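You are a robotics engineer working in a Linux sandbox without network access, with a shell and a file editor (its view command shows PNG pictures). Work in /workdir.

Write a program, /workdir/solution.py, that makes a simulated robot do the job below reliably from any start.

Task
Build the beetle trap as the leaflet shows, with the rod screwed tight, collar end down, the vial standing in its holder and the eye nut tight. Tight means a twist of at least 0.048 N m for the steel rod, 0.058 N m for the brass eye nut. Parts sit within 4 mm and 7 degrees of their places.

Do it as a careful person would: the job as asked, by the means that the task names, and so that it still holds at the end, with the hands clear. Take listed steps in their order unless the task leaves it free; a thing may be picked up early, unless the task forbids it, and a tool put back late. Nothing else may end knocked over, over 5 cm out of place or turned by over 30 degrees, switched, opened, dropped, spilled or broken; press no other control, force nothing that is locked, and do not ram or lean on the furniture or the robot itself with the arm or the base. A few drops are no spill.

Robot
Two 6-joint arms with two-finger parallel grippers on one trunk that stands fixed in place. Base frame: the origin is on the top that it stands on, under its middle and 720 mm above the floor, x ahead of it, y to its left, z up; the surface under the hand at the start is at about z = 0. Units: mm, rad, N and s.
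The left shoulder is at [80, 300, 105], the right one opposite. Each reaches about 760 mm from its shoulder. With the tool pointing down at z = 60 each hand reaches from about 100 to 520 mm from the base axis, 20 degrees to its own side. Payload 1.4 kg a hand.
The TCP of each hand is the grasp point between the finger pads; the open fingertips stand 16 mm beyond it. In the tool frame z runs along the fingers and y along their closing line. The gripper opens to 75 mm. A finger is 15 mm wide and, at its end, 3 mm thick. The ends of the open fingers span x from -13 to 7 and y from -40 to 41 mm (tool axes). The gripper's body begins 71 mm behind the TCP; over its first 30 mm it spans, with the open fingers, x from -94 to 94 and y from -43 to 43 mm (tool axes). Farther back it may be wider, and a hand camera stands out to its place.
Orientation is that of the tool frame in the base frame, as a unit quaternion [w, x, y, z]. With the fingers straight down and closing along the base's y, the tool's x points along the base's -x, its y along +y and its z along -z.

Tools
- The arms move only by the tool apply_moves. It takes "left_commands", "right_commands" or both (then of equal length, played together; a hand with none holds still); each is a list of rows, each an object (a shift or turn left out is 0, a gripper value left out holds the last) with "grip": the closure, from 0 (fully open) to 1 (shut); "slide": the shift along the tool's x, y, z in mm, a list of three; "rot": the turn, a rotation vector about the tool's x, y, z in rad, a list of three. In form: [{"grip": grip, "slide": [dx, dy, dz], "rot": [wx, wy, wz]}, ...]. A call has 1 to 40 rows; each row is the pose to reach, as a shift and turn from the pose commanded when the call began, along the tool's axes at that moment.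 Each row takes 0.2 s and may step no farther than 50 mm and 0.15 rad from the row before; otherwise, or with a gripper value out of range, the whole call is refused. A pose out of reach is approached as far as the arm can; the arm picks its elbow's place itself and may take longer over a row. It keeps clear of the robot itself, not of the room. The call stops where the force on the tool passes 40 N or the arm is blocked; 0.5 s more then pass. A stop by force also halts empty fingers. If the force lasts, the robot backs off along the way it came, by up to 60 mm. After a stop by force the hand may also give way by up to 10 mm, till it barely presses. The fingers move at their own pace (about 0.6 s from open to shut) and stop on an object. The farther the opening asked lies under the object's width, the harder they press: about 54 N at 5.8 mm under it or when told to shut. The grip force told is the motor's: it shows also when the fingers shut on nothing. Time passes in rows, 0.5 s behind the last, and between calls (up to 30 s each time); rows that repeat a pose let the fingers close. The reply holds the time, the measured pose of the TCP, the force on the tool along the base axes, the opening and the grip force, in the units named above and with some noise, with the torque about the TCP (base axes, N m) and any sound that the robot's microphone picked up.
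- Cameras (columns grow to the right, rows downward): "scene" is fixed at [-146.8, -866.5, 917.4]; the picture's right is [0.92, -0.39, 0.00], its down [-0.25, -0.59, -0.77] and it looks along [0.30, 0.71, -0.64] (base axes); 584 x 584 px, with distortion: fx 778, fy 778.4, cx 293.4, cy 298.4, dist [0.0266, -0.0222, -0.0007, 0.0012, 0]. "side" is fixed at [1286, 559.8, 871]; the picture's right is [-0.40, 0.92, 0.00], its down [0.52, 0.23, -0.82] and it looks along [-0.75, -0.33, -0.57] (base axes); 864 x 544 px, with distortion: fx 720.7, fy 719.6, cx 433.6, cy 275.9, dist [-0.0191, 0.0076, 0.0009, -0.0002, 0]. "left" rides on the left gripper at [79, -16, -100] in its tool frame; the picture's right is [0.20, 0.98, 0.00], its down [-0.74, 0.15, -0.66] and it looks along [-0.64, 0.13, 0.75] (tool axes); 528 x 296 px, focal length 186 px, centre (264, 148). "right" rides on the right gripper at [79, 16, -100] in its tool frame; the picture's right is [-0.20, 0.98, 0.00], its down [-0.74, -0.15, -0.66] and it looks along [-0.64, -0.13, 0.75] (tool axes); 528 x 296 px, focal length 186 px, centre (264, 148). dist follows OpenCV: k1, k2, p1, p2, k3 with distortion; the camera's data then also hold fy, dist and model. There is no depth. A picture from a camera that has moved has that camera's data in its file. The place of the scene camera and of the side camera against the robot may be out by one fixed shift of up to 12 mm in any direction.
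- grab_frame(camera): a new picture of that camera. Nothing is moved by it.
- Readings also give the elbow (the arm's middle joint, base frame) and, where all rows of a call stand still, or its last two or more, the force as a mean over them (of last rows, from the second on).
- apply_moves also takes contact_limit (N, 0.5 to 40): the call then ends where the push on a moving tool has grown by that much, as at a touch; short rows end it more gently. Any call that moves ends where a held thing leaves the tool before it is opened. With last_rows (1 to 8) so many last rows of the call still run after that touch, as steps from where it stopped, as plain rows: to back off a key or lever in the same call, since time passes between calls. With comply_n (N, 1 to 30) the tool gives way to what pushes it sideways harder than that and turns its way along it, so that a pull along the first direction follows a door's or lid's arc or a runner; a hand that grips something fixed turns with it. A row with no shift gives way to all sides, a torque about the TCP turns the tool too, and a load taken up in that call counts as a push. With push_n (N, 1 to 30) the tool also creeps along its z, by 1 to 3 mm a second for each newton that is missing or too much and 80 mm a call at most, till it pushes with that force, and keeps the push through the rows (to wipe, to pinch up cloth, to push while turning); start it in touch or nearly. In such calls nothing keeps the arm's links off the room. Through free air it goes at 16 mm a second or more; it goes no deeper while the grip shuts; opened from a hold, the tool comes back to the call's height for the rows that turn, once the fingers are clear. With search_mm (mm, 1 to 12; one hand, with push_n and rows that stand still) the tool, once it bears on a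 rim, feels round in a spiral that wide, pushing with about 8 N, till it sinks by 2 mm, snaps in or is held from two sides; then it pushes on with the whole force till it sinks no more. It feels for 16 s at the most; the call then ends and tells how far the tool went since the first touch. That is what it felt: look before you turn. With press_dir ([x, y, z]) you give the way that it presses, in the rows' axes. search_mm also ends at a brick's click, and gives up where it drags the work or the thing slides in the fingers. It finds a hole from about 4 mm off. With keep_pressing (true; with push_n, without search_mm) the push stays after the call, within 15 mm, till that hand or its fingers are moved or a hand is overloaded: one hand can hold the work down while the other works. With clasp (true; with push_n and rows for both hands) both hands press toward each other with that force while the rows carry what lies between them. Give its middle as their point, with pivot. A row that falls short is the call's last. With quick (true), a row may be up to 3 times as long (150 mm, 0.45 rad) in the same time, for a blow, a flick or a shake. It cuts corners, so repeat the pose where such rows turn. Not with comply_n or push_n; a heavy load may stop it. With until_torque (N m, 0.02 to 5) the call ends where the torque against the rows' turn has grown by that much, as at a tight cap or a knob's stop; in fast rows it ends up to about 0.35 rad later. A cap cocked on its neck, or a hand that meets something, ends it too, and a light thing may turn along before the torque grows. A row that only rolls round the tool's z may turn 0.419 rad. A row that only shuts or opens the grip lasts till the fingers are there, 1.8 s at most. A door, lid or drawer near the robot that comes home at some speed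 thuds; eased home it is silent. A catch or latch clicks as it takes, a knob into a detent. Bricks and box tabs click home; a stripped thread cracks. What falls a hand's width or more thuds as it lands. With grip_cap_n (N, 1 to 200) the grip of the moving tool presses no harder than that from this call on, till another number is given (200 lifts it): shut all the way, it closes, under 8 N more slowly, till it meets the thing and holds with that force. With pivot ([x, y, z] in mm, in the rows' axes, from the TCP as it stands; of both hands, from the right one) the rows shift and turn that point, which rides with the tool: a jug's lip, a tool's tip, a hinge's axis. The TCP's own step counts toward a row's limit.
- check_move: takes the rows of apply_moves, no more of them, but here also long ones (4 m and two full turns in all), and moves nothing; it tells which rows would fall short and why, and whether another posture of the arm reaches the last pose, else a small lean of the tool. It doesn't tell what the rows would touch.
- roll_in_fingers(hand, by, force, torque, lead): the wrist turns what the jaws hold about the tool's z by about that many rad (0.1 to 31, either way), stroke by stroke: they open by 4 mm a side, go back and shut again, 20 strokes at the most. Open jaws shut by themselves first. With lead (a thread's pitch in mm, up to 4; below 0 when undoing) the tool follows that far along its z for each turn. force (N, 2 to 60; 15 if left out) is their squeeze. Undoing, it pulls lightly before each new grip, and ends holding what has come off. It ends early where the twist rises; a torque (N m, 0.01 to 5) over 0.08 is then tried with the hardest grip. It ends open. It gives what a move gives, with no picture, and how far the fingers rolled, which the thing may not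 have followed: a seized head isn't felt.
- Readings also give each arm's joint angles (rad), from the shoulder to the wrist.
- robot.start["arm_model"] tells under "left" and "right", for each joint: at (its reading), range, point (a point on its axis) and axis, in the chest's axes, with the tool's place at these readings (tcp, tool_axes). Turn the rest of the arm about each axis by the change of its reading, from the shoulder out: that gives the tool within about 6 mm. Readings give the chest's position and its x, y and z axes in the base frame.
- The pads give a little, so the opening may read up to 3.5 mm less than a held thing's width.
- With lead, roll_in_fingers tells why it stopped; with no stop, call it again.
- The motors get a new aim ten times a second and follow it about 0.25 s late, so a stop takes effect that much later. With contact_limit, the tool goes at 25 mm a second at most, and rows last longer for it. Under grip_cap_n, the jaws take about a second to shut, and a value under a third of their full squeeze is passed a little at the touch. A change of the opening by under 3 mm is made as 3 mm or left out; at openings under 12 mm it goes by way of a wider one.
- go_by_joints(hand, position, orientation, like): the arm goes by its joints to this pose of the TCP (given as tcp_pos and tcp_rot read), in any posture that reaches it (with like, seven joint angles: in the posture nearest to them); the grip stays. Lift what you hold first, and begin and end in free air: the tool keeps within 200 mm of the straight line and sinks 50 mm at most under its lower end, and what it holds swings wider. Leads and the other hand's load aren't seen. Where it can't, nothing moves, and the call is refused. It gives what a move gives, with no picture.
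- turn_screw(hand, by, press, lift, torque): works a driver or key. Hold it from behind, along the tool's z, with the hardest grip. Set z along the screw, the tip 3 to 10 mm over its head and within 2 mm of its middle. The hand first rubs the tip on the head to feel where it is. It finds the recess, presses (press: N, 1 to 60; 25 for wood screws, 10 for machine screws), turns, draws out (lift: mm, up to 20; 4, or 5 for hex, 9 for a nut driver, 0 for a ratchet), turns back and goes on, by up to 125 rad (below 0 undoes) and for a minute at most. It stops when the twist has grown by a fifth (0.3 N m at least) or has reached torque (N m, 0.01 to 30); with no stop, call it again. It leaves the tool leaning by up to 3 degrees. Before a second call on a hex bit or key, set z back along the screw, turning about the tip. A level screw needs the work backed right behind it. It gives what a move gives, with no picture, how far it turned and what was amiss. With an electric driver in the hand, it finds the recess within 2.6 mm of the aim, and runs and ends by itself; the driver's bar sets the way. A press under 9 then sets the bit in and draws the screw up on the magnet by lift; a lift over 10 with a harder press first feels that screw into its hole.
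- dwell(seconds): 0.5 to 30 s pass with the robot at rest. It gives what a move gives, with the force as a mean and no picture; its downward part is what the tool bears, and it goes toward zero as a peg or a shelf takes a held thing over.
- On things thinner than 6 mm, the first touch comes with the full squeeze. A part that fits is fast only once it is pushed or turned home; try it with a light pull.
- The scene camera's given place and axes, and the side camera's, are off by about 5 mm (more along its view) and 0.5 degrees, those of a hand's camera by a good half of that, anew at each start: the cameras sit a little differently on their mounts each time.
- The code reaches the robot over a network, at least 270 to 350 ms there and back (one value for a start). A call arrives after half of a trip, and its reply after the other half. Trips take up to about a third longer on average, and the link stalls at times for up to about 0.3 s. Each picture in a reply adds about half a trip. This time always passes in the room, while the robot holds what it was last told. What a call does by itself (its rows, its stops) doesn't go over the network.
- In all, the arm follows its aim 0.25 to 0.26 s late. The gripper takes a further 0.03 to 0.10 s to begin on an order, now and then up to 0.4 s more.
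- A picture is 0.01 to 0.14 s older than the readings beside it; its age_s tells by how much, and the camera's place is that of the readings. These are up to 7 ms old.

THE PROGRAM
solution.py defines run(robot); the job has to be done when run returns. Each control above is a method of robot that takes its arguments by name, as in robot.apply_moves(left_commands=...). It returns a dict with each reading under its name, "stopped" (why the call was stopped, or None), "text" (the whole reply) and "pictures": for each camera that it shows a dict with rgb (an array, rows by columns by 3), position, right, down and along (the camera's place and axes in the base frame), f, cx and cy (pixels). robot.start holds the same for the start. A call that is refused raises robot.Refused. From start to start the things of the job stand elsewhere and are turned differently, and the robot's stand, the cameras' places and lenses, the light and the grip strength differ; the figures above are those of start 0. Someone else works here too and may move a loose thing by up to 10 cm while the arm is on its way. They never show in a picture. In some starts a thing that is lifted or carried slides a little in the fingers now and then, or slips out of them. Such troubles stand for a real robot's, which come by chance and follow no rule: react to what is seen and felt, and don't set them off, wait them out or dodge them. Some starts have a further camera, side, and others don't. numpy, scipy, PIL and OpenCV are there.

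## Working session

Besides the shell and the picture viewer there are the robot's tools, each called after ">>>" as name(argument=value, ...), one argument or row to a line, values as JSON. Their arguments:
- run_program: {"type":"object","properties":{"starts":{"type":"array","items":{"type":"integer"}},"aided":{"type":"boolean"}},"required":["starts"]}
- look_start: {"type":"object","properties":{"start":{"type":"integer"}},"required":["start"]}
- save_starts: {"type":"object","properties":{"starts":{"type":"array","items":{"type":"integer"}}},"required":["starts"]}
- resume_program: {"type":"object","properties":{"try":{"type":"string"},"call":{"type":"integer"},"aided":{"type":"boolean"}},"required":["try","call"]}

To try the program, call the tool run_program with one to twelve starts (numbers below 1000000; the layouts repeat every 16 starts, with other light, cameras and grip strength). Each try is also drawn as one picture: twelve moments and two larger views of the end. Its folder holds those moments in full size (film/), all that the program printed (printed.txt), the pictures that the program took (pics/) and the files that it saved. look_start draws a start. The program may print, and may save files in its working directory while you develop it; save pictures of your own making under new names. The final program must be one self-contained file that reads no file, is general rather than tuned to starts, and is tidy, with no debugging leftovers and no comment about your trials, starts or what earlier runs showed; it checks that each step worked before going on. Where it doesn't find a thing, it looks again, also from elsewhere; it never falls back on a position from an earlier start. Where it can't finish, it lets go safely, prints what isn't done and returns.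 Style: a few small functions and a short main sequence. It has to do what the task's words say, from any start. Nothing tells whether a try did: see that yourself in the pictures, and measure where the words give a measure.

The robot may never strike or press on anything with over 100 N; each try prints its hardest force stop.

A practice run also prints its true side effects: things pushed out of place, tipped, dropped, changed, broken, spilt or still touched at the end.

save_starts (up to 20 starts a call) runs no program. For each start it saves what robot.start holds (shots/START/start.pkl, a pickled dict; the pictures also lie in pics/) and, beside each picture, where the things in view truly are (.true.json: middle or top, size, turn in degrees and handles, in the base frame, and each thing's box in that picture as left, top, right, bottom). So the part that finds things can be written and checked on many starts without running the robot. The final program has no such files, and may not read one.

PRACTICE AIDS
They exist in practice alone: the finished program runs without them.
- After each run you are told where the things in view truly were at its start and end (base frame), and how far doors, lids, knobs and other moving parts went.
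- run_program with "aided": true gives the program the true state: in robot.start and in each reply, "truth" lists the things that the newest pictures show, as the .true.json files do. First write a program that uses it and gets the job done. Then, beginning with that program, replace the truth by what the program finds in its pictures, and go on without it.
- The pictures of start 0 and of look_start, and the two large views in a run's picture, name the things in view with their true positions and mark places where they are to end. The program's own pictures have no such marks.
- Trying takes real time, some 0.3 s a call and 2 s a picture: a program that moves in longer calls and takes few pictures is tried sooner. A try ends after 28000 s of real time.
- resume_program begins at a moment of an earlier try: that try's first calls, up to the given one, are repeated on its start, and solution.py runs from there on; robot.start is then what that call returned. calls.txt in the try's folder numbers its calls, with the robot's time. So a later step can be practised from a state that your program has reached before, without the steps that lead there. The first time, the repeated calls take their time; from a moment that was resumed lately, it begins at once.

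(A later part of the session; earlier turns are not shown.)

View /workdir/pics/a.png

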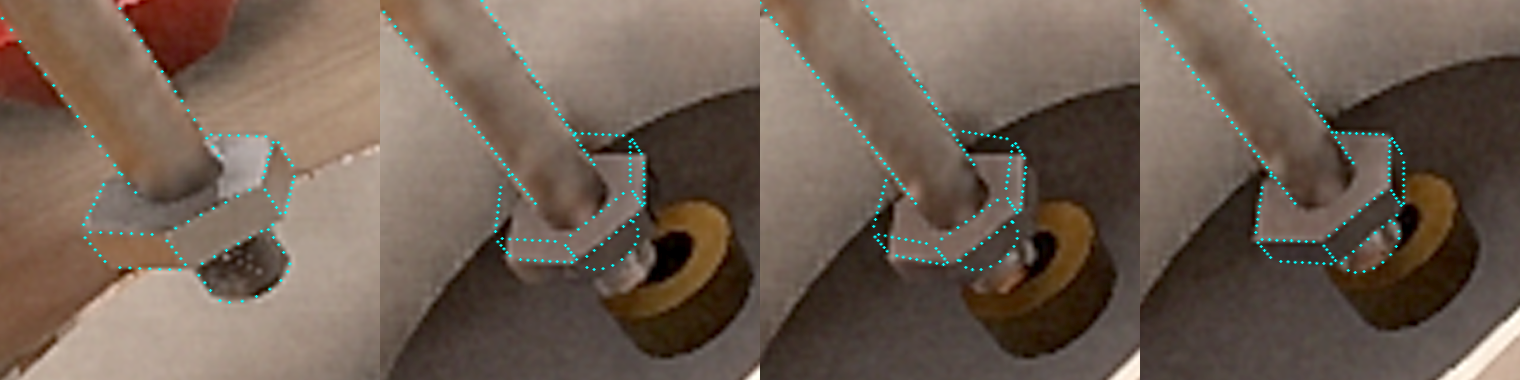

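```bash
cd /workdir && ls && ls src dev runs && wc -l src/*.py dev/*.py && cat src/10_geom.py src/20_arm.py
```

```text
__pycache__
dev
mk
pics
py
runs
shots
solution.py
src
start0
tab.py
dev:
arm0.py
arm1.py
ba0.py
base0.py
dry.py
dv.py
e2.py
e3.py
e4.py
e5.py
e6.py
e7.py
eng0.py
hook.py
kin.py
pics.py
ut.py

runs:
002_start9
003_start0
004_start0
004_start12
004_start13
005_start14
007_start0
007_start1
007_start10
007_start11
007_start2
007_start3
007_start4
007_start5
007_start6
007_start7
007_start8
007_start9
008_start1
009_start1
010_start1
011_start1
012_start1

src:
10_geom.py
20_arm.py
30_view.py
35_calib.py
40_shape.py
50_room.py
  105 src/10_geom.py
  163 src/20_arm.py
   88 src/30_view.py
  106 src/35_calib.py
  167 src/40_shape.py
   38 src/50_room.py
   16 dev/arm0.py
   52 dev/arm1.py
  110 dev/ba0.py
   31 dev/base0.py
   28 dev/dry.py
   81 dev/dv.py
   31 dev/e2.py
   32 dev/e3.py
   16 dev/e4.py
   43 dev/e5.py
   48 dev/e6.py
   58 dev/e7.py
  102 dev/eng0.py
   53 dev/hook.py
   37 dev/kin.py
    5 dev/pics.py
   19 dev/ut.py
 1429 total
"""Builds the beetle trap: rod, strainer, spacers and funnels, holder, vial, roof and eye nut.

The hand cameras first calibrate the arms and map the table. Every part is then found by fitting
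its outline to the pictures. One hand carries a part while the other watches from the side.
Poses are 4 x 4 matrices in the base frame; lengths are in mm and angles in rad.
"""
import itertools
from functools import cached_property

import cv2
import numpy as np
from numpy.linalg import inv, norm
from scipy import ndimage, sparse
from scipy.spatial.distance import cdist
from scipy.spatial.transform import Rotation

# ---------------------------------------------------------------- geometry

X, Y, Z = np.eye(3)
ORIGIN = np.zeros(3)
FLAT = np.array([1.0, 1.0, 0.0])
DEG = np.pi / 180


class Trouble(Exception):
    """A step did not work."""


def unit(v):
    return v / (norm(v, axis=-1, keepdims=True) + 1e-12)


def turn(vector):
    return cv2.Rodrigues(np.asarray(vector, float))[0]


def turn_of(matrix):
    return Rotation.from_matrix(matrix[:3, :3]).as_rotvec()


def frame(place=ORIGIN, axes=np.eye(3)):
    pose = np.eye(4)
    pose[:3, :3], pose[:3, 3] = axes[:3, :3], place
    return pose


def at(pose, points=ORIGIN):
    """Points given in a pose's frame, in the frame that the pose is given in."""
    return np.asarray(points, float) @ pose[:3, :3].T + pose[:3, 3]


def shifted(pose, shift):
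    return frame(at(pose) + shift, pose)


def swung(pose, vector, pivot):
    """The pose turned about a point."""
    return frame(pivot, turn(vector)) @ shifted(pose, -pivot)


def gap(pose, target):
    """The shift and the turn that lead from a pose to a target."""
    return np.r_[at(target) - at(pose), turn_of(target[:3, :3] @ pose[:3, :3].T)]


def nudged(pose, change):
    return frame(at(pose) + change[:3], turn(change[3:]) @ pose[:3, :3])


def leverage(pivot, pose):
    """How a pose shifts and turns with a small shift and turn of a pivot that carries it."""
    matrix = np.eye(6)
    matrix[:3, 3:] = np.cross(np.eye(3), at(pose) - at(pivot)).T
    return matrix


def line(start, end, step=30.0, angle=0.12):
    change = gap(start, end)
    count = int(max(norm(change[:3]) / step, norm(change[3:]) / angle)) + 1
    return [nudged(start, change * (k + 1) / count) for k in range(count)]


def bearing(vector):
    return np.arctan2(vector[1], vector[0])


def heading(angle):
    return np.array([np.cos(angle), np.sin(angle), 0.0])


def wrapped(angle):
    return (angle + np.pi) % (2 * np.pi) - np.pi


def lean(axis, onto=Z):
    """The shortest turn that takes one unit vector to another."""
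    normal = np.cross(axis, onto)
    return unit(normal) * np.arctan2(norm(normal), axis @ onto)


def aim(yaw, pitch, roll=0.0):
    """Tool axes: straight down, rolled, then pitched forward in the direction yaw."""
    return turn(Z * yaw) @ turn(Y * (np.pi - pitch)) @ turn(Z * roll)


# ---------------------------------------------------------------- arms

JOINT_AXES = np.array([Z, Y, Y, Y, Z, X])
LINKS = np.array([[20.2, 0, 105.1], [0, 0, 264], [244.9, 0, 59.8], [73.8, 0, 0], [0, 0, 0],
                  [166.4, 0, -44.1]])
LOWEST = np.array([-2.55, -1.5, -1.5, -1.52, -1.51, -2.03])
HIGHEST = np.array([2.55, 2.03, 1.46, 1.52, 1.51, 2.03])
SAG = np.array([0, 0.45, 0, 0.85, 1.5, 0]) * DEG / 300
BACKLASH = np.array([0.11, 0, 0, 0, 0.05, 0.04]) * DEG
FULL_OPENING = 75.0


def chain(base, joints):
    """The tool's pose, the joints' places and the Jacobian of an arm."""
    place, axes, places, directions = base[:3, 3], base[:3, :3], [], []
    for axis, link, angle in zip(JOINT_AXES, LINKS, joints):
        places.append(place)
        directions.append(axes @ axis)
        axes = axes @ turn(axis * angle)
        place = place + axes @ link
    jacobian = np.hstack([np.cross(directions, place - places), directions]).T
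    return frame(place, axes[:, ::-1] * [-1, 1, 1]), np.array(places), jacobian


def descend(base, pose, joints):
    """Joint angles near the given ones that reach a pose, and what is left of the way."""
    weights = np.array([1, 1, 1, 200, 200, 200])
    for _ in range(25):
        reached, _, jacobian = chain(base, joints)
        error, jacobian = gap(reached, pose) * weights, jacobian * weights[:, None]
        if norm(error) < 0.01:
            break
        step = np.linalg.solve(jacobian.T @ jacobian + 10 * np.eye(6), jacobian.T @ error)
        joints = np.clip(joints + step / max(1, 2 * abs(step).max()), LOWEST - 0.15, HIGHEST + 0.15)
    return joints, norm(error)


class Arm:
    """One arm. Its poses and joints are true ones; told, sent and motors are the robot's own."""

    def __init__(self, robot, name):
        self.robot, self.name = robot, name
        self.side = 1 if name == "left" else -1
        self.foot = np.array([60.0, 300.0 * self.side, 0.0])
        self.motors, self.slack, self.load = np.zeros(6), np.zeros(6), None
        self.read(robot.start)
        self.home, self.sent, self.in_step = self.motors, self.told, False
        self.correct(np.zeros(6), np.zeros(6), np.zeros(6))

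    def correct(self, offsets, mount_error, base_error):
        lens = [[0.2031 * self.side, 0.9792, 0], [-0.7386, 0.153 * self.side, -0.6565],
                [-0.6428, 0.1336 * self.side, 0.7543]]
        lens = Rotation.from_matrix(np.transpose(lens)).as_matrix()
        self.mount = nudged(frame([78.5, -16.5 * self.side, -100.1], lens), mount_error)
        self.offsets = offsets
        anchor = frame(at(chain(frame(self.foot), self.home)[0]), turn(-0.8 * DEG * Y))
        reach = at(chain(frame(), self.home + self.bend(self.home))[0])
        self.base = nudged(anchor, base_error) @ frame(-reach)

    def bend(self, motors):
        """How far the joints stand from their motors, by offset and by the hand's weight."""
        pose, places, jacobian = chain(frame(), motors)
        levers = np.cross(jacobian[3:].T, at(pose, [-44, 0, -100]) - places)[:, 2]
        return self.offsets - SAG * levers

    def read(self, reply):
        self.reply = reply
        a = reply[self.name + "_joint angles"]
        motors = np.array([-self.side * a[0], a[1], a[3] - np.pi / 2, a[4],
                           self.side * (a[5] - np.pi / 2), -self.side * a[6]])
        pose, _, jacobian = chain(frame(self.foot), motors)
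        self.told = frame(reply[self.name + "_tcp_pos"], pose)
        motors += np.linalg.pinv(jacobian[:3]) @ (at(self.told) - at(pose))
        self.slack = np.clip(self.slack + self.motors - motors, -BACKLASH, BACKLASH)
        self.motors = motors
        self.opening = reply[self.name + "_opening"]
        self.force = np.array(reply[self.name + "_contact_force"])

    @property
    def joints(self):
        return self.motors + self.bend(self.motors) + self.slack

    @property
    def pose(self):
        return chain(self.base, self.joints)[0]

    @property
    def wanted(self):
        """The true joint angles that the last command stands for."""
        motors = descend(frame(self.foot), self.sent, self.motors)[0]
        return motors + self.bend(motors)

    @property
    def goal(self):
        return chain(self.base, self.wanted)[0]

    def solve(self, pose, near=None, margin=0.0):
        """The true joint angles for a pose, or None where it is out of reach."""
        if near is None:
            near = np.array([bearing(at(pose, [-44, 0, -166]) - self.foot), 0.4, 0, 0.7, 0, 0])
        joints, error = descend(self.base, pose, near)
        motors = joints - self.offsets
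        inside = (motors > LOWEST + margin).all() and (motors < HIGHEST - margin).all()
        return joints if error < 0.3 and inside else None

    def play(self, postures, opening=None, **options):
        """Runs through a list of true joint angles, one a row. Tells whether it got to the end."""
        for first in range(0, len(postures), 40):
            poses = [chain(frame(self.foot), q - self.bend(q - self.offsets))[0]
                     for q in postures[first:first + 40]]
            steps = [inv(self.sent) @ pose for pose in poses]
            rows = [{"slide": at(s).tolist(), "rot": turn_of(s).tolist()} for s in steps]
            if opening is not None:
                rows[0]["grip"] = float(np.clip(1 - opening / FULL_OPENING, 0, 1))
            self.read(self.robot.apply_moves(**{self.name + "_commands": rows}, **options))
            self.sent = poses[-1]
            if self.reply["stopped"] or any("out of reach" in key for key in self.reply):
                self.sent, self.in_step = self.told, False
                return False
        return True

    def follow(self, poses, **options):
        postures = [self.joints]
        for pose in poses:
            postures.append(self.solve(pose, postures[-1], -0.012))
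            if postures[-1] is None:
                raise Trouble(f"the {self.name} arm can't reach {at(pose).round()}")
        return self.play(postures[1:], **options)

    def move(self, pose, step=30.0, angle=0.12, **options):
        return self.follow(line(self.goal, pose, step, angle), **options)

    def grip(self, opening, force=200):
        row = {"grip": float(np.clip(1 - opening / FULL_OPENING, 0, 1))}
        self.read(self.robot.apply_moves(**{self.name + "_commands": [row]}, grip_cap_n=force))

    def glide(self, start, end):
        """Postures on the straight way through joint space, a row apart."""
        count = 1
        while True:
            postures = np.linspace(start, end, count + 1)
            poses = [chain(self.base, q)[0] for q in postures]
            steps = np.array([gap(a, b) for a, b in zip(poses, poses[1:])])
            excess = max(norm(steps[:, :3], axis=1).max() / 44,
                         norm(steps[:, 3:], axis=1).max() / 0.138)
            if excess <= 1:
                return list(postures[1:])
            count = int(count * excess) + 1

    def get_in_step(self):
        """After a stop the robot's own command is unknown; an absolute move sets it anew."""
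        if not self.in_step:
            x, y, z, w = Rotation.from_matrix(self.sent[:3, :3]).as_quat().tolist()
            try:
                self.read(self.robot.go_by_joints(hand=self.name, orientation=[w, x, y, z],
                                                  position=at(self.sent).tolist()))
                self.in_step = True
            except self.robot.Refused:
                pass

    def look(self):
        picture = self.robot.grab_frame(camera=self.name)["pictures"][self.name]
        return View(picture, self)
```

```bash
cd /workdir && cat src/30_view.py src/35_calib.py
```

```text
# ---------------------------------------------------------------- pictures

WIDTH, HEIGHT = 528, 296


class View:
    """A picture of a hand camera, with the pose that it was taken from."""

    def __init__(self, picture, arm):
        self.rgb, self.arm, self.side = picture["rgb"], arm, arm.side
        self.focal = picture["f"]
        self.centre = np.array([picture["cx"], picture["cy"]]) - 0.5
        self.joints, self.opening = arm.joints, arm.opening
        self.tool = arm.pose
        self.pose = self.tool @ arm.mount

    def pixels(self, points):
        local = (points - at(self.pose)) @ self.pose[:3, :3]
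        return local[..., :2] / np.maximum(local[..., 2:], 1) * self.focal + self.centre

    def slopes(self, points):
        """How the pixels of points change with their places."""
        local = (points - at(self.pose)) @ self.pose[:3, :3]
        depth = np.maximum(local[:, 2, None, None], 1)
        axes = self.pose[:3, :3].T
        return (axes[:2] - local[:, :2, None] / depth * axes[2]) * self.focal / depth

    def rays(self, pixels):
        return unit((pixels - self.centre) / self.focal @ self.pose[:3, :2].T + self.pose[:3, 2])

    def on_level(self, pixels, height):
        rays = self.rays(pixels)
        return at(self.pose) + rays * (height - self.pose[2, 3]) / np.minimum(rays[..., 2:], -0.01)

    def sample(self, pixels):
        return cv2.remap(self.tones, pixels.astype("f4"), None, cv2.INTER_CUBIC,
                         borderMode=cv2.BORDER_REPLICATE)

    def shows(self, pixels):
        return pick_pixels(self.clear, pixels)

    @cached_property
    def tones(self):
        return 16 * np.sqrt(self.rgb.astype("f4") + 10)

    @cached_property
    def grain(self):
        """The edges' directions, as complex numbers of twice their angle."""
        smooth = cv2.GaussianBlur(self.tones, (0, 0), 0.6)
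        doubled = ((cv2.Sobel(smooth, -1, 1, 0) + 1j * cv2.Sobel(smooth, -1, 0, 1)) ** 2).sum(2)
        return (doubled / (abs(doubled) + 3100) * self.clear).astype("c8")

    @cached_property
    def clear(self):
        """Where the picture is not covered by the camera's own hand."""
        mask = np.pad(np.ones((HEIGHT - 6, WIDTH - 6), "u1"), 3)
        finger = np.array([[5, 0, 16.5], [5, 2, 16.5], [-6, 0, 15], [-6, 2, 15],
                           [6.2, 0, -15], [6.2, 7, -15], [-30, 0, -15], [-30, 3, -15],
                           [7, 0, -48], [7, 21, -48], [-54, 0, -48], [-54, 3, -48],
                           [8, 0, -72], [8, 28, -72], [-70, 0, -72], [-70, 20, -72]])
        finger = finger + Y * self.opening / 2
        solids = [finger[k:k + 8] * [1, sign, 1] for k in (0, 4, 8) for sign in (1, -1)]
        solids.append(np.array(list(itertools.product((-94, 10), (-50, 50), (-62, -100)))))
        for solid in solids:
            corners = self.pixels(at(self.tool, solid)).round().astype("i4")
            cv2.fillConvexPoly(mask, cv2.convexHull(corners), 0)
        return cv2.erode(mask, np.ones((5, 5), "u1")) > 0

    def edges(self, points, tangents, blur):
        """For points of an outline: the way to the nearest edge, its weight and its slope."""
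        pixels, slopes = self.pixels(points), self.slopes(points)
        along = unit(np.einsum("nij,nj->ni", slopes, tangents))[:, None]
        across = along[..., ::-1] * [-1, 1]
        ways = np.arange(-int(5 * blur + 4), int(5 * blur + 5)) / 2
        probes = pixels[:, None] + across * ways[:, None]
        tones = sum(self.sample(probes + k * along) for k in (-1, 0, 1)) / 3
        rise = norm(tones[:, 2:] - tones[:, :-2], axis=2)
        ways, before, peak, after = ways[2:-2], rise[:, :-2], rise[:, 1:-1], rise[:, 2:]
        merit = ((peak >= before) * (peak > after) * peak ** 2 / (peak ** 2 + 15 ** 2)
                 * np.exp(-0.5 * (ways / blur) ** 2))
        best = np.arange(len(merit)), merit.argmax(1)
        fine = (before - after)[best] / np.minimum((before - 2 * peak + after)[best], -1e-6)
        return ways[best[1]] + np.clip(fine, -1, 1) / 4, merit[best], (across @ slopes)[:, 0]


def pick_pixels(image, pixels):
    index = pixels.round().astype(int)
    return image[index[..., 1].clip(0, HEIGHT - 1), index[..., 0].clip(0, WIDTH - 1)]
# ---------------------------------------------------------------- calibration


def landmarks(view):
    """SIFT marks of a picture, found in a projection that keeps small shapes: rays and looks."""
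    size, scale = np.array([280, 185]), 520
    plane = (np.mgrid[:2 * size[0], :2 * size[1]].T - size) / scale
    pixels = (2 * plane / (1 - (plane ** 2).sum(2, keepdims=True)) * view.focal + view.centre)
    grey = cv2.createCLAHE(2.0, (6, 4)).apply(cv2.cvtColor(view.rgb, cv2.COLOR_RGB2GRAY))
    grey = cv2.remap(grey, pixels.astype("f4"), None, cv2.INTER_CUBIC,
                     borderMode=cv2.BORDER_REPLICATE)
    mask = cv2.erode(view.shows(pixels).astype("u1"), np.ones((7, 7), "u1"))
    sift = cv2.SIFT_create(contrastThreshold=0.015, enable_precise_upscale=True)
    marks, looks = sift.detectAndCompute(grey, mask)
    small = np.array([mark.size < 10 for mark in marks])
    plane, looks = (np.array([mark.pt for mark in marks])[small] - size) / scale, looks[small]
    return unit(np.c_[2 * plane, 1 - (plane ** 2).sum(1)]), unit(np.sqrt(looks))


def pair_landmarks(views):
    """Marks seen twice: the two pictures, the two rays and the number of the first mark."""
    marks, pairs = [landmarks(view) for view in views], []
    for i, j in itertools.combinations(range(len(views)), 2):
        way = at(views[j].pose) - at(views[i].pose)
        if not 25 < norm(way) < 400 or views[i].pose[:, 2] @ views[j].pose[:, 2] < 0.1:
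            continue
        unlike = 1 - marks[i][1] @ marks[j][1].T
        nearest, two = unlike.argmin(1), np.partition(unlike, 1, axis=1)
        a = np.flatnonzero((two[:, 0] < 0.64 * two[:, 1]) & (two[:, 0] == unlike.min(0)[nearest]))
        b = nearest[a]
        normals = [np.cross(unit(way), marks[k][0][n] @ views[k].pose[:3, :3].T)
                   for k, n in ((i, a), (j, b))]
        fair = (norm(np.cross(*normals), axis=1) < 0.1 * norm(np.hstack(normals), axis=1))
        if fair.sum() >= 8:
            for m, n in zip(a[fair], b[fair]):
                pairs.append((i, j, marks[i][0][m], marks[j][0][n], m * len(views) + i))
                pairs.append((j, i, marks[j][0][n], marks[i][0][m], n * len(views) + j))
    first, second, rays, seen, numbers = map(np.array, zip(*pairs))
    return first, second, rays, seen, np.unique(numbers, return_inverse=True)[1]


def spread(blocks, columns, width):
    """A sparse matrix with each row's block of values at its block of columns."""
    size = blocks.shape[-1]
    index = np.broadcast_to(columns[:, None] * size + np.arange(size), blocks.shape)
    return sparse.csr_matrix((blocks.ravel(), index.ravel(), np.arange(0, blocks.size + 1, size)),
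                             shape=(blocks.size // size, width * size))


def landmark_equations(views, pairs, nearness, blur):
    """Normal equations for the cameras' poses. Updates the marks' inverse distances in place."""
    first, second, rays, seen, mark = pairs
    poses = np.array([view.pose for view in views])
    rays = np.einsum("nij,nj->ni", poses[first, :3, :3], rays)
    seen = np.einsum("nij,nj->ni", poses[second, :3, :3], seen)
    way = poses[first, :3, 3] - poses[second, :3, 3]
    across = unit(np.cross(seen, way))
    for _ in range(3):
        near = nearness[mark, None]
        sight = rays + near * way
        axes = np.stack([across, np.cross(across, seen)]) / norm(sight, axis=1)[:, None] / blur
        trust = 1 / np.sqrt(2 + 2 * ((axes * sight).sum(2) ** 2).sum(0))
        axes *= trust[:, None]
        errors = (axes * sight).sum(2).ravel()
        by_mark = spread((axes * way).sum(2)[..., None], mark, len(nearness))
        slack = sparse.diags(1 / ((by_mark.T @ by_mark).diagonal() + 1e4))
        change = slack @ (by_mark.T @ errors)
        nearness[:] = np.clip(nearness - change, -0.001, 0.015)
    by_pose = (spread(np.dstack([axes * near, np.cross(rays, axes)]), first, len(views))
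               - spread(np.dstack([axes * near, np.cross(sight, axes)]), second, len(views)))
    mixed = by_pose.T @ by_mark
    sure = (np.bincount(mark, trust > 0.5)[mark] >= 2) & (near[:, 0] > 0.001)
    return ((by_pose.T @ by_pose - mixed @ slack @ mixed.T).toarray(),
            mixed @ change - by_pose.T @ errors,
            poses[first[sure], :3, 3] + rays[sure] / near[sure])


def calibrate(arms, views):
    """Finds the joints' offsets, the cameras' mounts and the arms' bases. Returns room points."""
    pairs = pair_landmarks(views)
    nearness = np.full(pairs[-1].max() + 1, 0.002)
    doubt = np.r_[np.tile(np.repeat([0.012, 0.04, 2.5, 0.004, 2, 0.005], 3), 2),
                  np.full(6 * len(views), 0.0012)]
    state = np.zeros(len(doubt))
    for blur in (8, 6, 4, 3, 2, 2, 1.5, 1, 1, 0.7, 0.7, 0.5, 0.5, 0.5):
        matrix, vector = np.diag(doubt ** -2), -state / doubt ** 2
        slopes = np.zeros((len(views), 6, len(state)))
        for n, view in enumerate(views):
            arm, k = view.arm, 18 * arms.index(view.arm)
            home, _, home_jacobian = chain(arm.base, arm.home + arm.offsets)
            jacobian = leverage(view.tool, view.pose) @ chain(arm.base, view.joints + arm.offsets)[2]
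            slopes[n, :, k:k + 6] = slopes[n, :, 36 + 6 * n:42 + 6 * n] = jacobian
            slopes[n, :3, k:k + 6] -= home_jacobian[:3]
            slopes[n, :, k + 6:k + 12] = np.kron(np.eye(2), view.tool[:3, :3])
            slopes[n, :, k + 12:k + 18] = leverage(home, view.pose)
        slopes = slopes.reshape(-1, len(state))
        square, pull, points = landmark_equations(views, pairs, nearness, blur / views[0].focal)
        state = state + np.linalg.solve(matrix + slopes.T @ square @ slopes,
                                        vector + slopes.T @ pull)
        for arm, errors in zip(arms, state[:36].reshape(2, 3, 6)):
            arm.correct(*errors)
        for view, play in zip(views, state[36:].reshape(-1, 6)):
            view.tool = chain(view.arm.base, view.joints + view.arm.offsets + play)[0]
            view.pose = view.tool @ view.arm.mount
    calibrate.state=state  #D
    return points
```

```bash
cd /workdir && cat src/40_shape.py src/50_room.py
```

```text
# ---------------------------------------------------------------- shapes and their fit


def strokes(lines, step):
    """Points and tangents along straight lines."""
    for start, end in lines:
        points = np.linspace(start, end, int(norm(end - start) / step) + 3)[1:-1]
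        yield points, 0 * points + end - start


class Lathe:
    """A solid of revolution, given by its profile of (radius, height)."""

    def __init__(self, profile, pose=frame()):
        self.pose = pose
        self.sides = np.c_[profile, np.roll(profile, -1, 0)].astype(float)

    def entry(self, eye, ways):
        """At which share of each way from the eye the solid is first met."""
        r0, z0, r1, z1 = self.sides.T[..., None]
        share = (z0 - eye[2]) / ways[:, 2]
        radius = np.hypot(eye[0] + share * ways[:, 0], eye[1] + share * ways[:, 1])
        shares = [np.where((z0 == z1) & ((radius - r0) * (radius - r1) <= 0), share, 0)]
        taper = (r1 - r0) / (z1 - z0)
        m, n = r0 + taper * (eye[2] - z0), taper * ways[:, 2]
        a, b = (ways[:, :2] ** 2).sum(1) - n * n, ways[:, :2] @ eye[:2] - m * n
        root = np.sqrt(b * b - a * (eye[:2] @ eye[:2] - m * m))
        for share in ((-b - root) / a, (-b + root) / a):
            z = eye[2] + share * ways[:, 2]
            shares.append(np.where((z - z0) * (z - z1) <= 0, share, 0))
        shares = np.concatenate(shares)
        return np.where(shares > 0, shares, np.inf).min(0)

    def lines(self, eye, step):
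        for r0, z0, r1, z1 in self.sides[self.sides[:, 0] > 0]:
            angles = np.linspace(0, 2 * np.pi, max(8, int(2 * np.pi * r0 / step)), False)
            spokes = np.column_stack([np.cos(angles), np.sin(angles), 0 * angles])
            yield r0 * spokes + z0 * Z, spokes[:, [1, 0, 2]] * [-1, 1, 0]
            if z1 > z0:
                cosine = (r0 + (r1 - r0) / (z1 - z0) * (eye[2] - z0)) / (norm(eye[:2]) + 1e-6)
                spokes = [heading(bearing(eye) + sign * np.arccos(cosine))
                          for sign in (-1, 1) if abs(cosine) < 1]
                yield from strokes([(r0 * s + z0 * Z, r1 * s + z1 * Z) for s in spokes], step)


class Prism:
    """An upright convex prism, given by its corners in counter-clockwise order."""

    def __init__(self, corners, low, high, pose=frame()):
        self.pose = pose
        foot, top = (np.c_[corners, np.full(len(corners), float(z))] for z in (low, high))
        self.normals = np.r_[np.cross(np.roll(foot, -1, 0) - foot, Z), [-Z, Z]]
        self.limits = np.r_[(self.normals[:-2] * foot).sum(1), -low, high]
        self.edges = [*zip(foot, top), *zip(foot, np.roll(foot, 1, 0)),
                      *zip(top, np.roll(top, 1, 0))]

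    def entry(self, eye, ways):
        speeds = ways @ self.normals.T
        shares = (self.limits - self.normals @ eye) / speeds
        first = np.where(speeds < 0, shares, 0).max(1)
        last = np.where(speeds > 0, shares, np.inf).min(1)
        return np.where((0 < first) & (first < last), first, np.inf)

    def lines(self, _, step):
        return strokes(self.edges, step)


class Shape:
    """A kind of thing, made of solids."""

    def __init__(self, name, colour, *solids):
        self.name, self.colour, self.solids = name, colour, solids
        self.skin = self.lines(X * 1000, 4)[0]
        self.height = self.skin[:, 2].max()
        self.middle = ((self.skin.max(0) + self.skin.min(0)) / 2).round(1)

    def lines(self, eye, step):
        """Points and tangents of all rims and of the silhouettes for an eye."""
        pieces = [(at(solid.pose, points), tangents @ solid.pose[:3, :3].T) for solid in self.solids
                  for points, tangents in solid.lines(at(inv(solid.pose), eye), step)]
        return [np.concatenate(column) for column in zip(*pieces)]

    def entry(self, eye, points):
        with np.errstate(all="ignore"):
            return np.min([solid.entry(at(inv(solid.pose), eye), (points - eye) @ solid.pose[:3, :3])
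                           for solid in self.solids], axis=0)

    def hides(self, eye, points):
        return (1 - self.entry(eye, points)) * norm(points - eye, axis=1) > 0.05


def sketch(shape, pose, view, others=(), spacing=2):
    """The outline that a picture should show, and the share of it that nothing hides."""
    eye = at(inv(pose), at(view.pose))
    points, tangents = shape.lines(eye, spacing * norm(eye - shape.middle) / view.focal)
    front = ~shape.hides(eye, points)
    points, tangents = at(pose, points[front]), tangents[front] @ pose[:3, :3].T
    seen = view.shows(view.pixels(points))
    for other, place in others:
        seen &= ~other.hides(at(inv(place), at(view.pose)), at(inv(place), points))
    return points[seen], tangents[seen], seen.mean()


def fit(shape, pose, views, doubt, blurs=(3, 2, 1.5, 1, 1, 0.7, 0.7), others=(), belief=None):
    """Draws a pose onto the pictures' edges. Doubt is its freedom in shift and turn."""
    belief = pose if belief is None else belief
    stiffness = np.diag(np.array(doubt, float) ** -2) if np.ndim(doubt) == 1 else doubt
    centre = frame(shape.middle)
    for blur in blurs:
        matrix, vector = stiffness.copy(), stiffness @ gap(pose @ centre, belief @ centre)
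        weights = [np.zeros(3)]
        for view in views:
            points, tangents, _ = sketch(shape, pose, view, others)
            if len(points):
                way, weight, slope = view.edges(points, tangents, blur)
                rows = np.c_[slope, np.cross(points - at(pose @ centre), slope)]
                matrix += rows.T * weight @ rows / blur ** 2
                vector += rows.T * weight @ way / blur ** 2
                weights.append(weight)
        pose = nudged(pose @ centre, np.linalg.solve(matrix, vector)) @ inv(centre)
    return pose, np.concatenate(weights).mean()


def sweep(shape, pose, views, shifts, others=()):
    """Tries a pose at many shifts. Returns the best and how well its outline meets the edges."""
    total, count = np.zeros(len(shifts)), 10
    for view in views:
        points, tangents, _ = sketch(shape, pose, view, others, 3)
        some = slice(None, None, 1 + len(points) // 150)
        along = unit(np.einsum("nij,nj->ni", view.slopes(points[some]), tangents[some]))
        grain = pick_pixels(view.grain, view.pixels(points[some] + shifts[:, None]))
        total += (grain @ (along[:, 1] + 1j * along[:, 0]) ** 2).real
        count += len(along)
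    return shifted(pose, shifts[total.argmax()]), total.max() / count


def lattice(*spans):
    """Shifts on a grid; each span is a direction, a reach to both sides and a step."""
    ways = np.meshgrid(*[np.arange(-(reach // step), reach // step + 1) * step
                         for _, reach, step in spans])
    return sum(way.reshape(-1, 1) * span[0] for way, span in zip(ways, spans))


def tube(outer, inner, low, high, pose=frame()):
    return Lathe([(outer, low), (outer, high), (inner, high), (inner, low)], pose)


def polygon(radius, count):
    return [radius * heading(2 * np.pi * k / count)[:2] for k in range(count)]


BORE = 4.2
SOCKET = frame([27, 0, 3.5])
CUP = Shape("cup", "white", Lathe([(51, 0), (51, 5), (50, 5), (50, 50), (47.6, 50), (47.6, 4),
                                   (9, 4), (9, 20), (4, 20), (4, 0)]))
ROD = Shape("rod", "steel", tube(3.8, 0, 0, 248), Prism(polygon(9.8, 6), 11, 17))
STRAINER = Shape("strainer", "green",
                 Lathe([(33.5, 0), (33.5, 3), (8.5, 3), (8.5, 15), (BORE, 15), (BORE, 0)]))
SPACER = Shape("spacer", "black", tube(10, BORE, 0, 16))
FUNNEL = Shape("funnel", "red", Lathe([(23, 0), (45, 32), (43, 32), (21, 0)]), tube(8, BORE, 0, 32))
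HOLDER = Shape("holder", "yellow", tube(8, BORE, 0, 38),
               Lathe([(0, 0), (13, 0), (13, 15), (9.4, 15), (9.4, 3.5), (0, 3.5)], frame(27 * X)))
VIAL = Shape("vial", "white", Lathe([(0, 0), (8, 0), (8, 23), (7.4, 23), (7.4, 31), (0, 31)]))
ROOF = Shape("roof", "white", Lathe([(60, 1.5), (11.7, 9), (11.7, 22), (BORE, 22), (BORE, 0)]))
NUT = Shape("eye nut", "brass",
            Lathe([(0, 10), (4, 10), (4, 0), (12, 0), (12, 14.5), (7.6, 18.7), (0, 18.7)]),
            tube(13, 9.5, -2.7, 2.7, frame(30 * Z, turn(X * np.pi / 2))))
# ---------------------------------------------------------------- keeping clear


def beads(*strings):
    """Rows of balls (x, y, z, radius); each string is its first ball, its last and their count."""
    return np.concatenate([np.linspace(*string) for string in strings])


FINGER_BALLS = beads(([2, 1.5, 13, 3], [2, 2.5, -4, 4], 4), ([-4, 1.5, 12, 3], [-14, 2, 0, 4], 3),
                     ([0, 3, -12, 6], [-6, 10, -54, 14], 5), ([-19, 3, -8, 6], [-78, 8, -52, 12], 7),
                     ([-8, 15, -66, 15], [-50, 15, -66, 15], 3))
HAND_BALLS = beads(*[([-12, y, -84, 21], [-76, y, -84, 21], 4) for y in (-24, 0, 24)],
                   ([-50, 0, -108, 38], [-44, 0, -166, 36], 3),
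                   ([-10, 0, -124, 11], [62, 16, -112, 11], 6), ([85, 17, -107, 19], [0] * 4, 1))


def carried(pose, balls):
    return np.c_[at(pose, balls[:, :3]), balls[:, 3]]


def hand_balls(side, opening):
    finger = FINGER_BALLS + [0, opening / 2, 0, 0]
    return np.r_[finger, finger * [1, -1, 1, 1], HAND_BALLS * [1, -side, 1, 1]]


def arm_balls(arm, joints, opening):
    pose, places, jacobian = chain(arm.base, joints)
    foot, shoulder, elbow, wrist, hand = places[:5]
    forearm = turn(jacobian[3:, 3] * 0.24) @ (wrist - elbow)
    links = [(hand + 68 * jacobian[3:, 4], hand, 40, 2), (wrist, wrist - forearm, 42, 8),
             (elbow, shoulder, 46, 8), (shoulder, foot, 48, 3)]
    return np.r_[carried(pose, hand_balls(arm.side, opening)),
                 beads(*[([*a, radius], [*b, radius], count) for a, b, radius, count in links])]


def apart(balls, others):
    """For each ball, the gap to the nearest of the others."""
    return (cdist(balls[:, :3], others[:, :3]) - others[:, 3]).min(1) - balls[:, 3]
```

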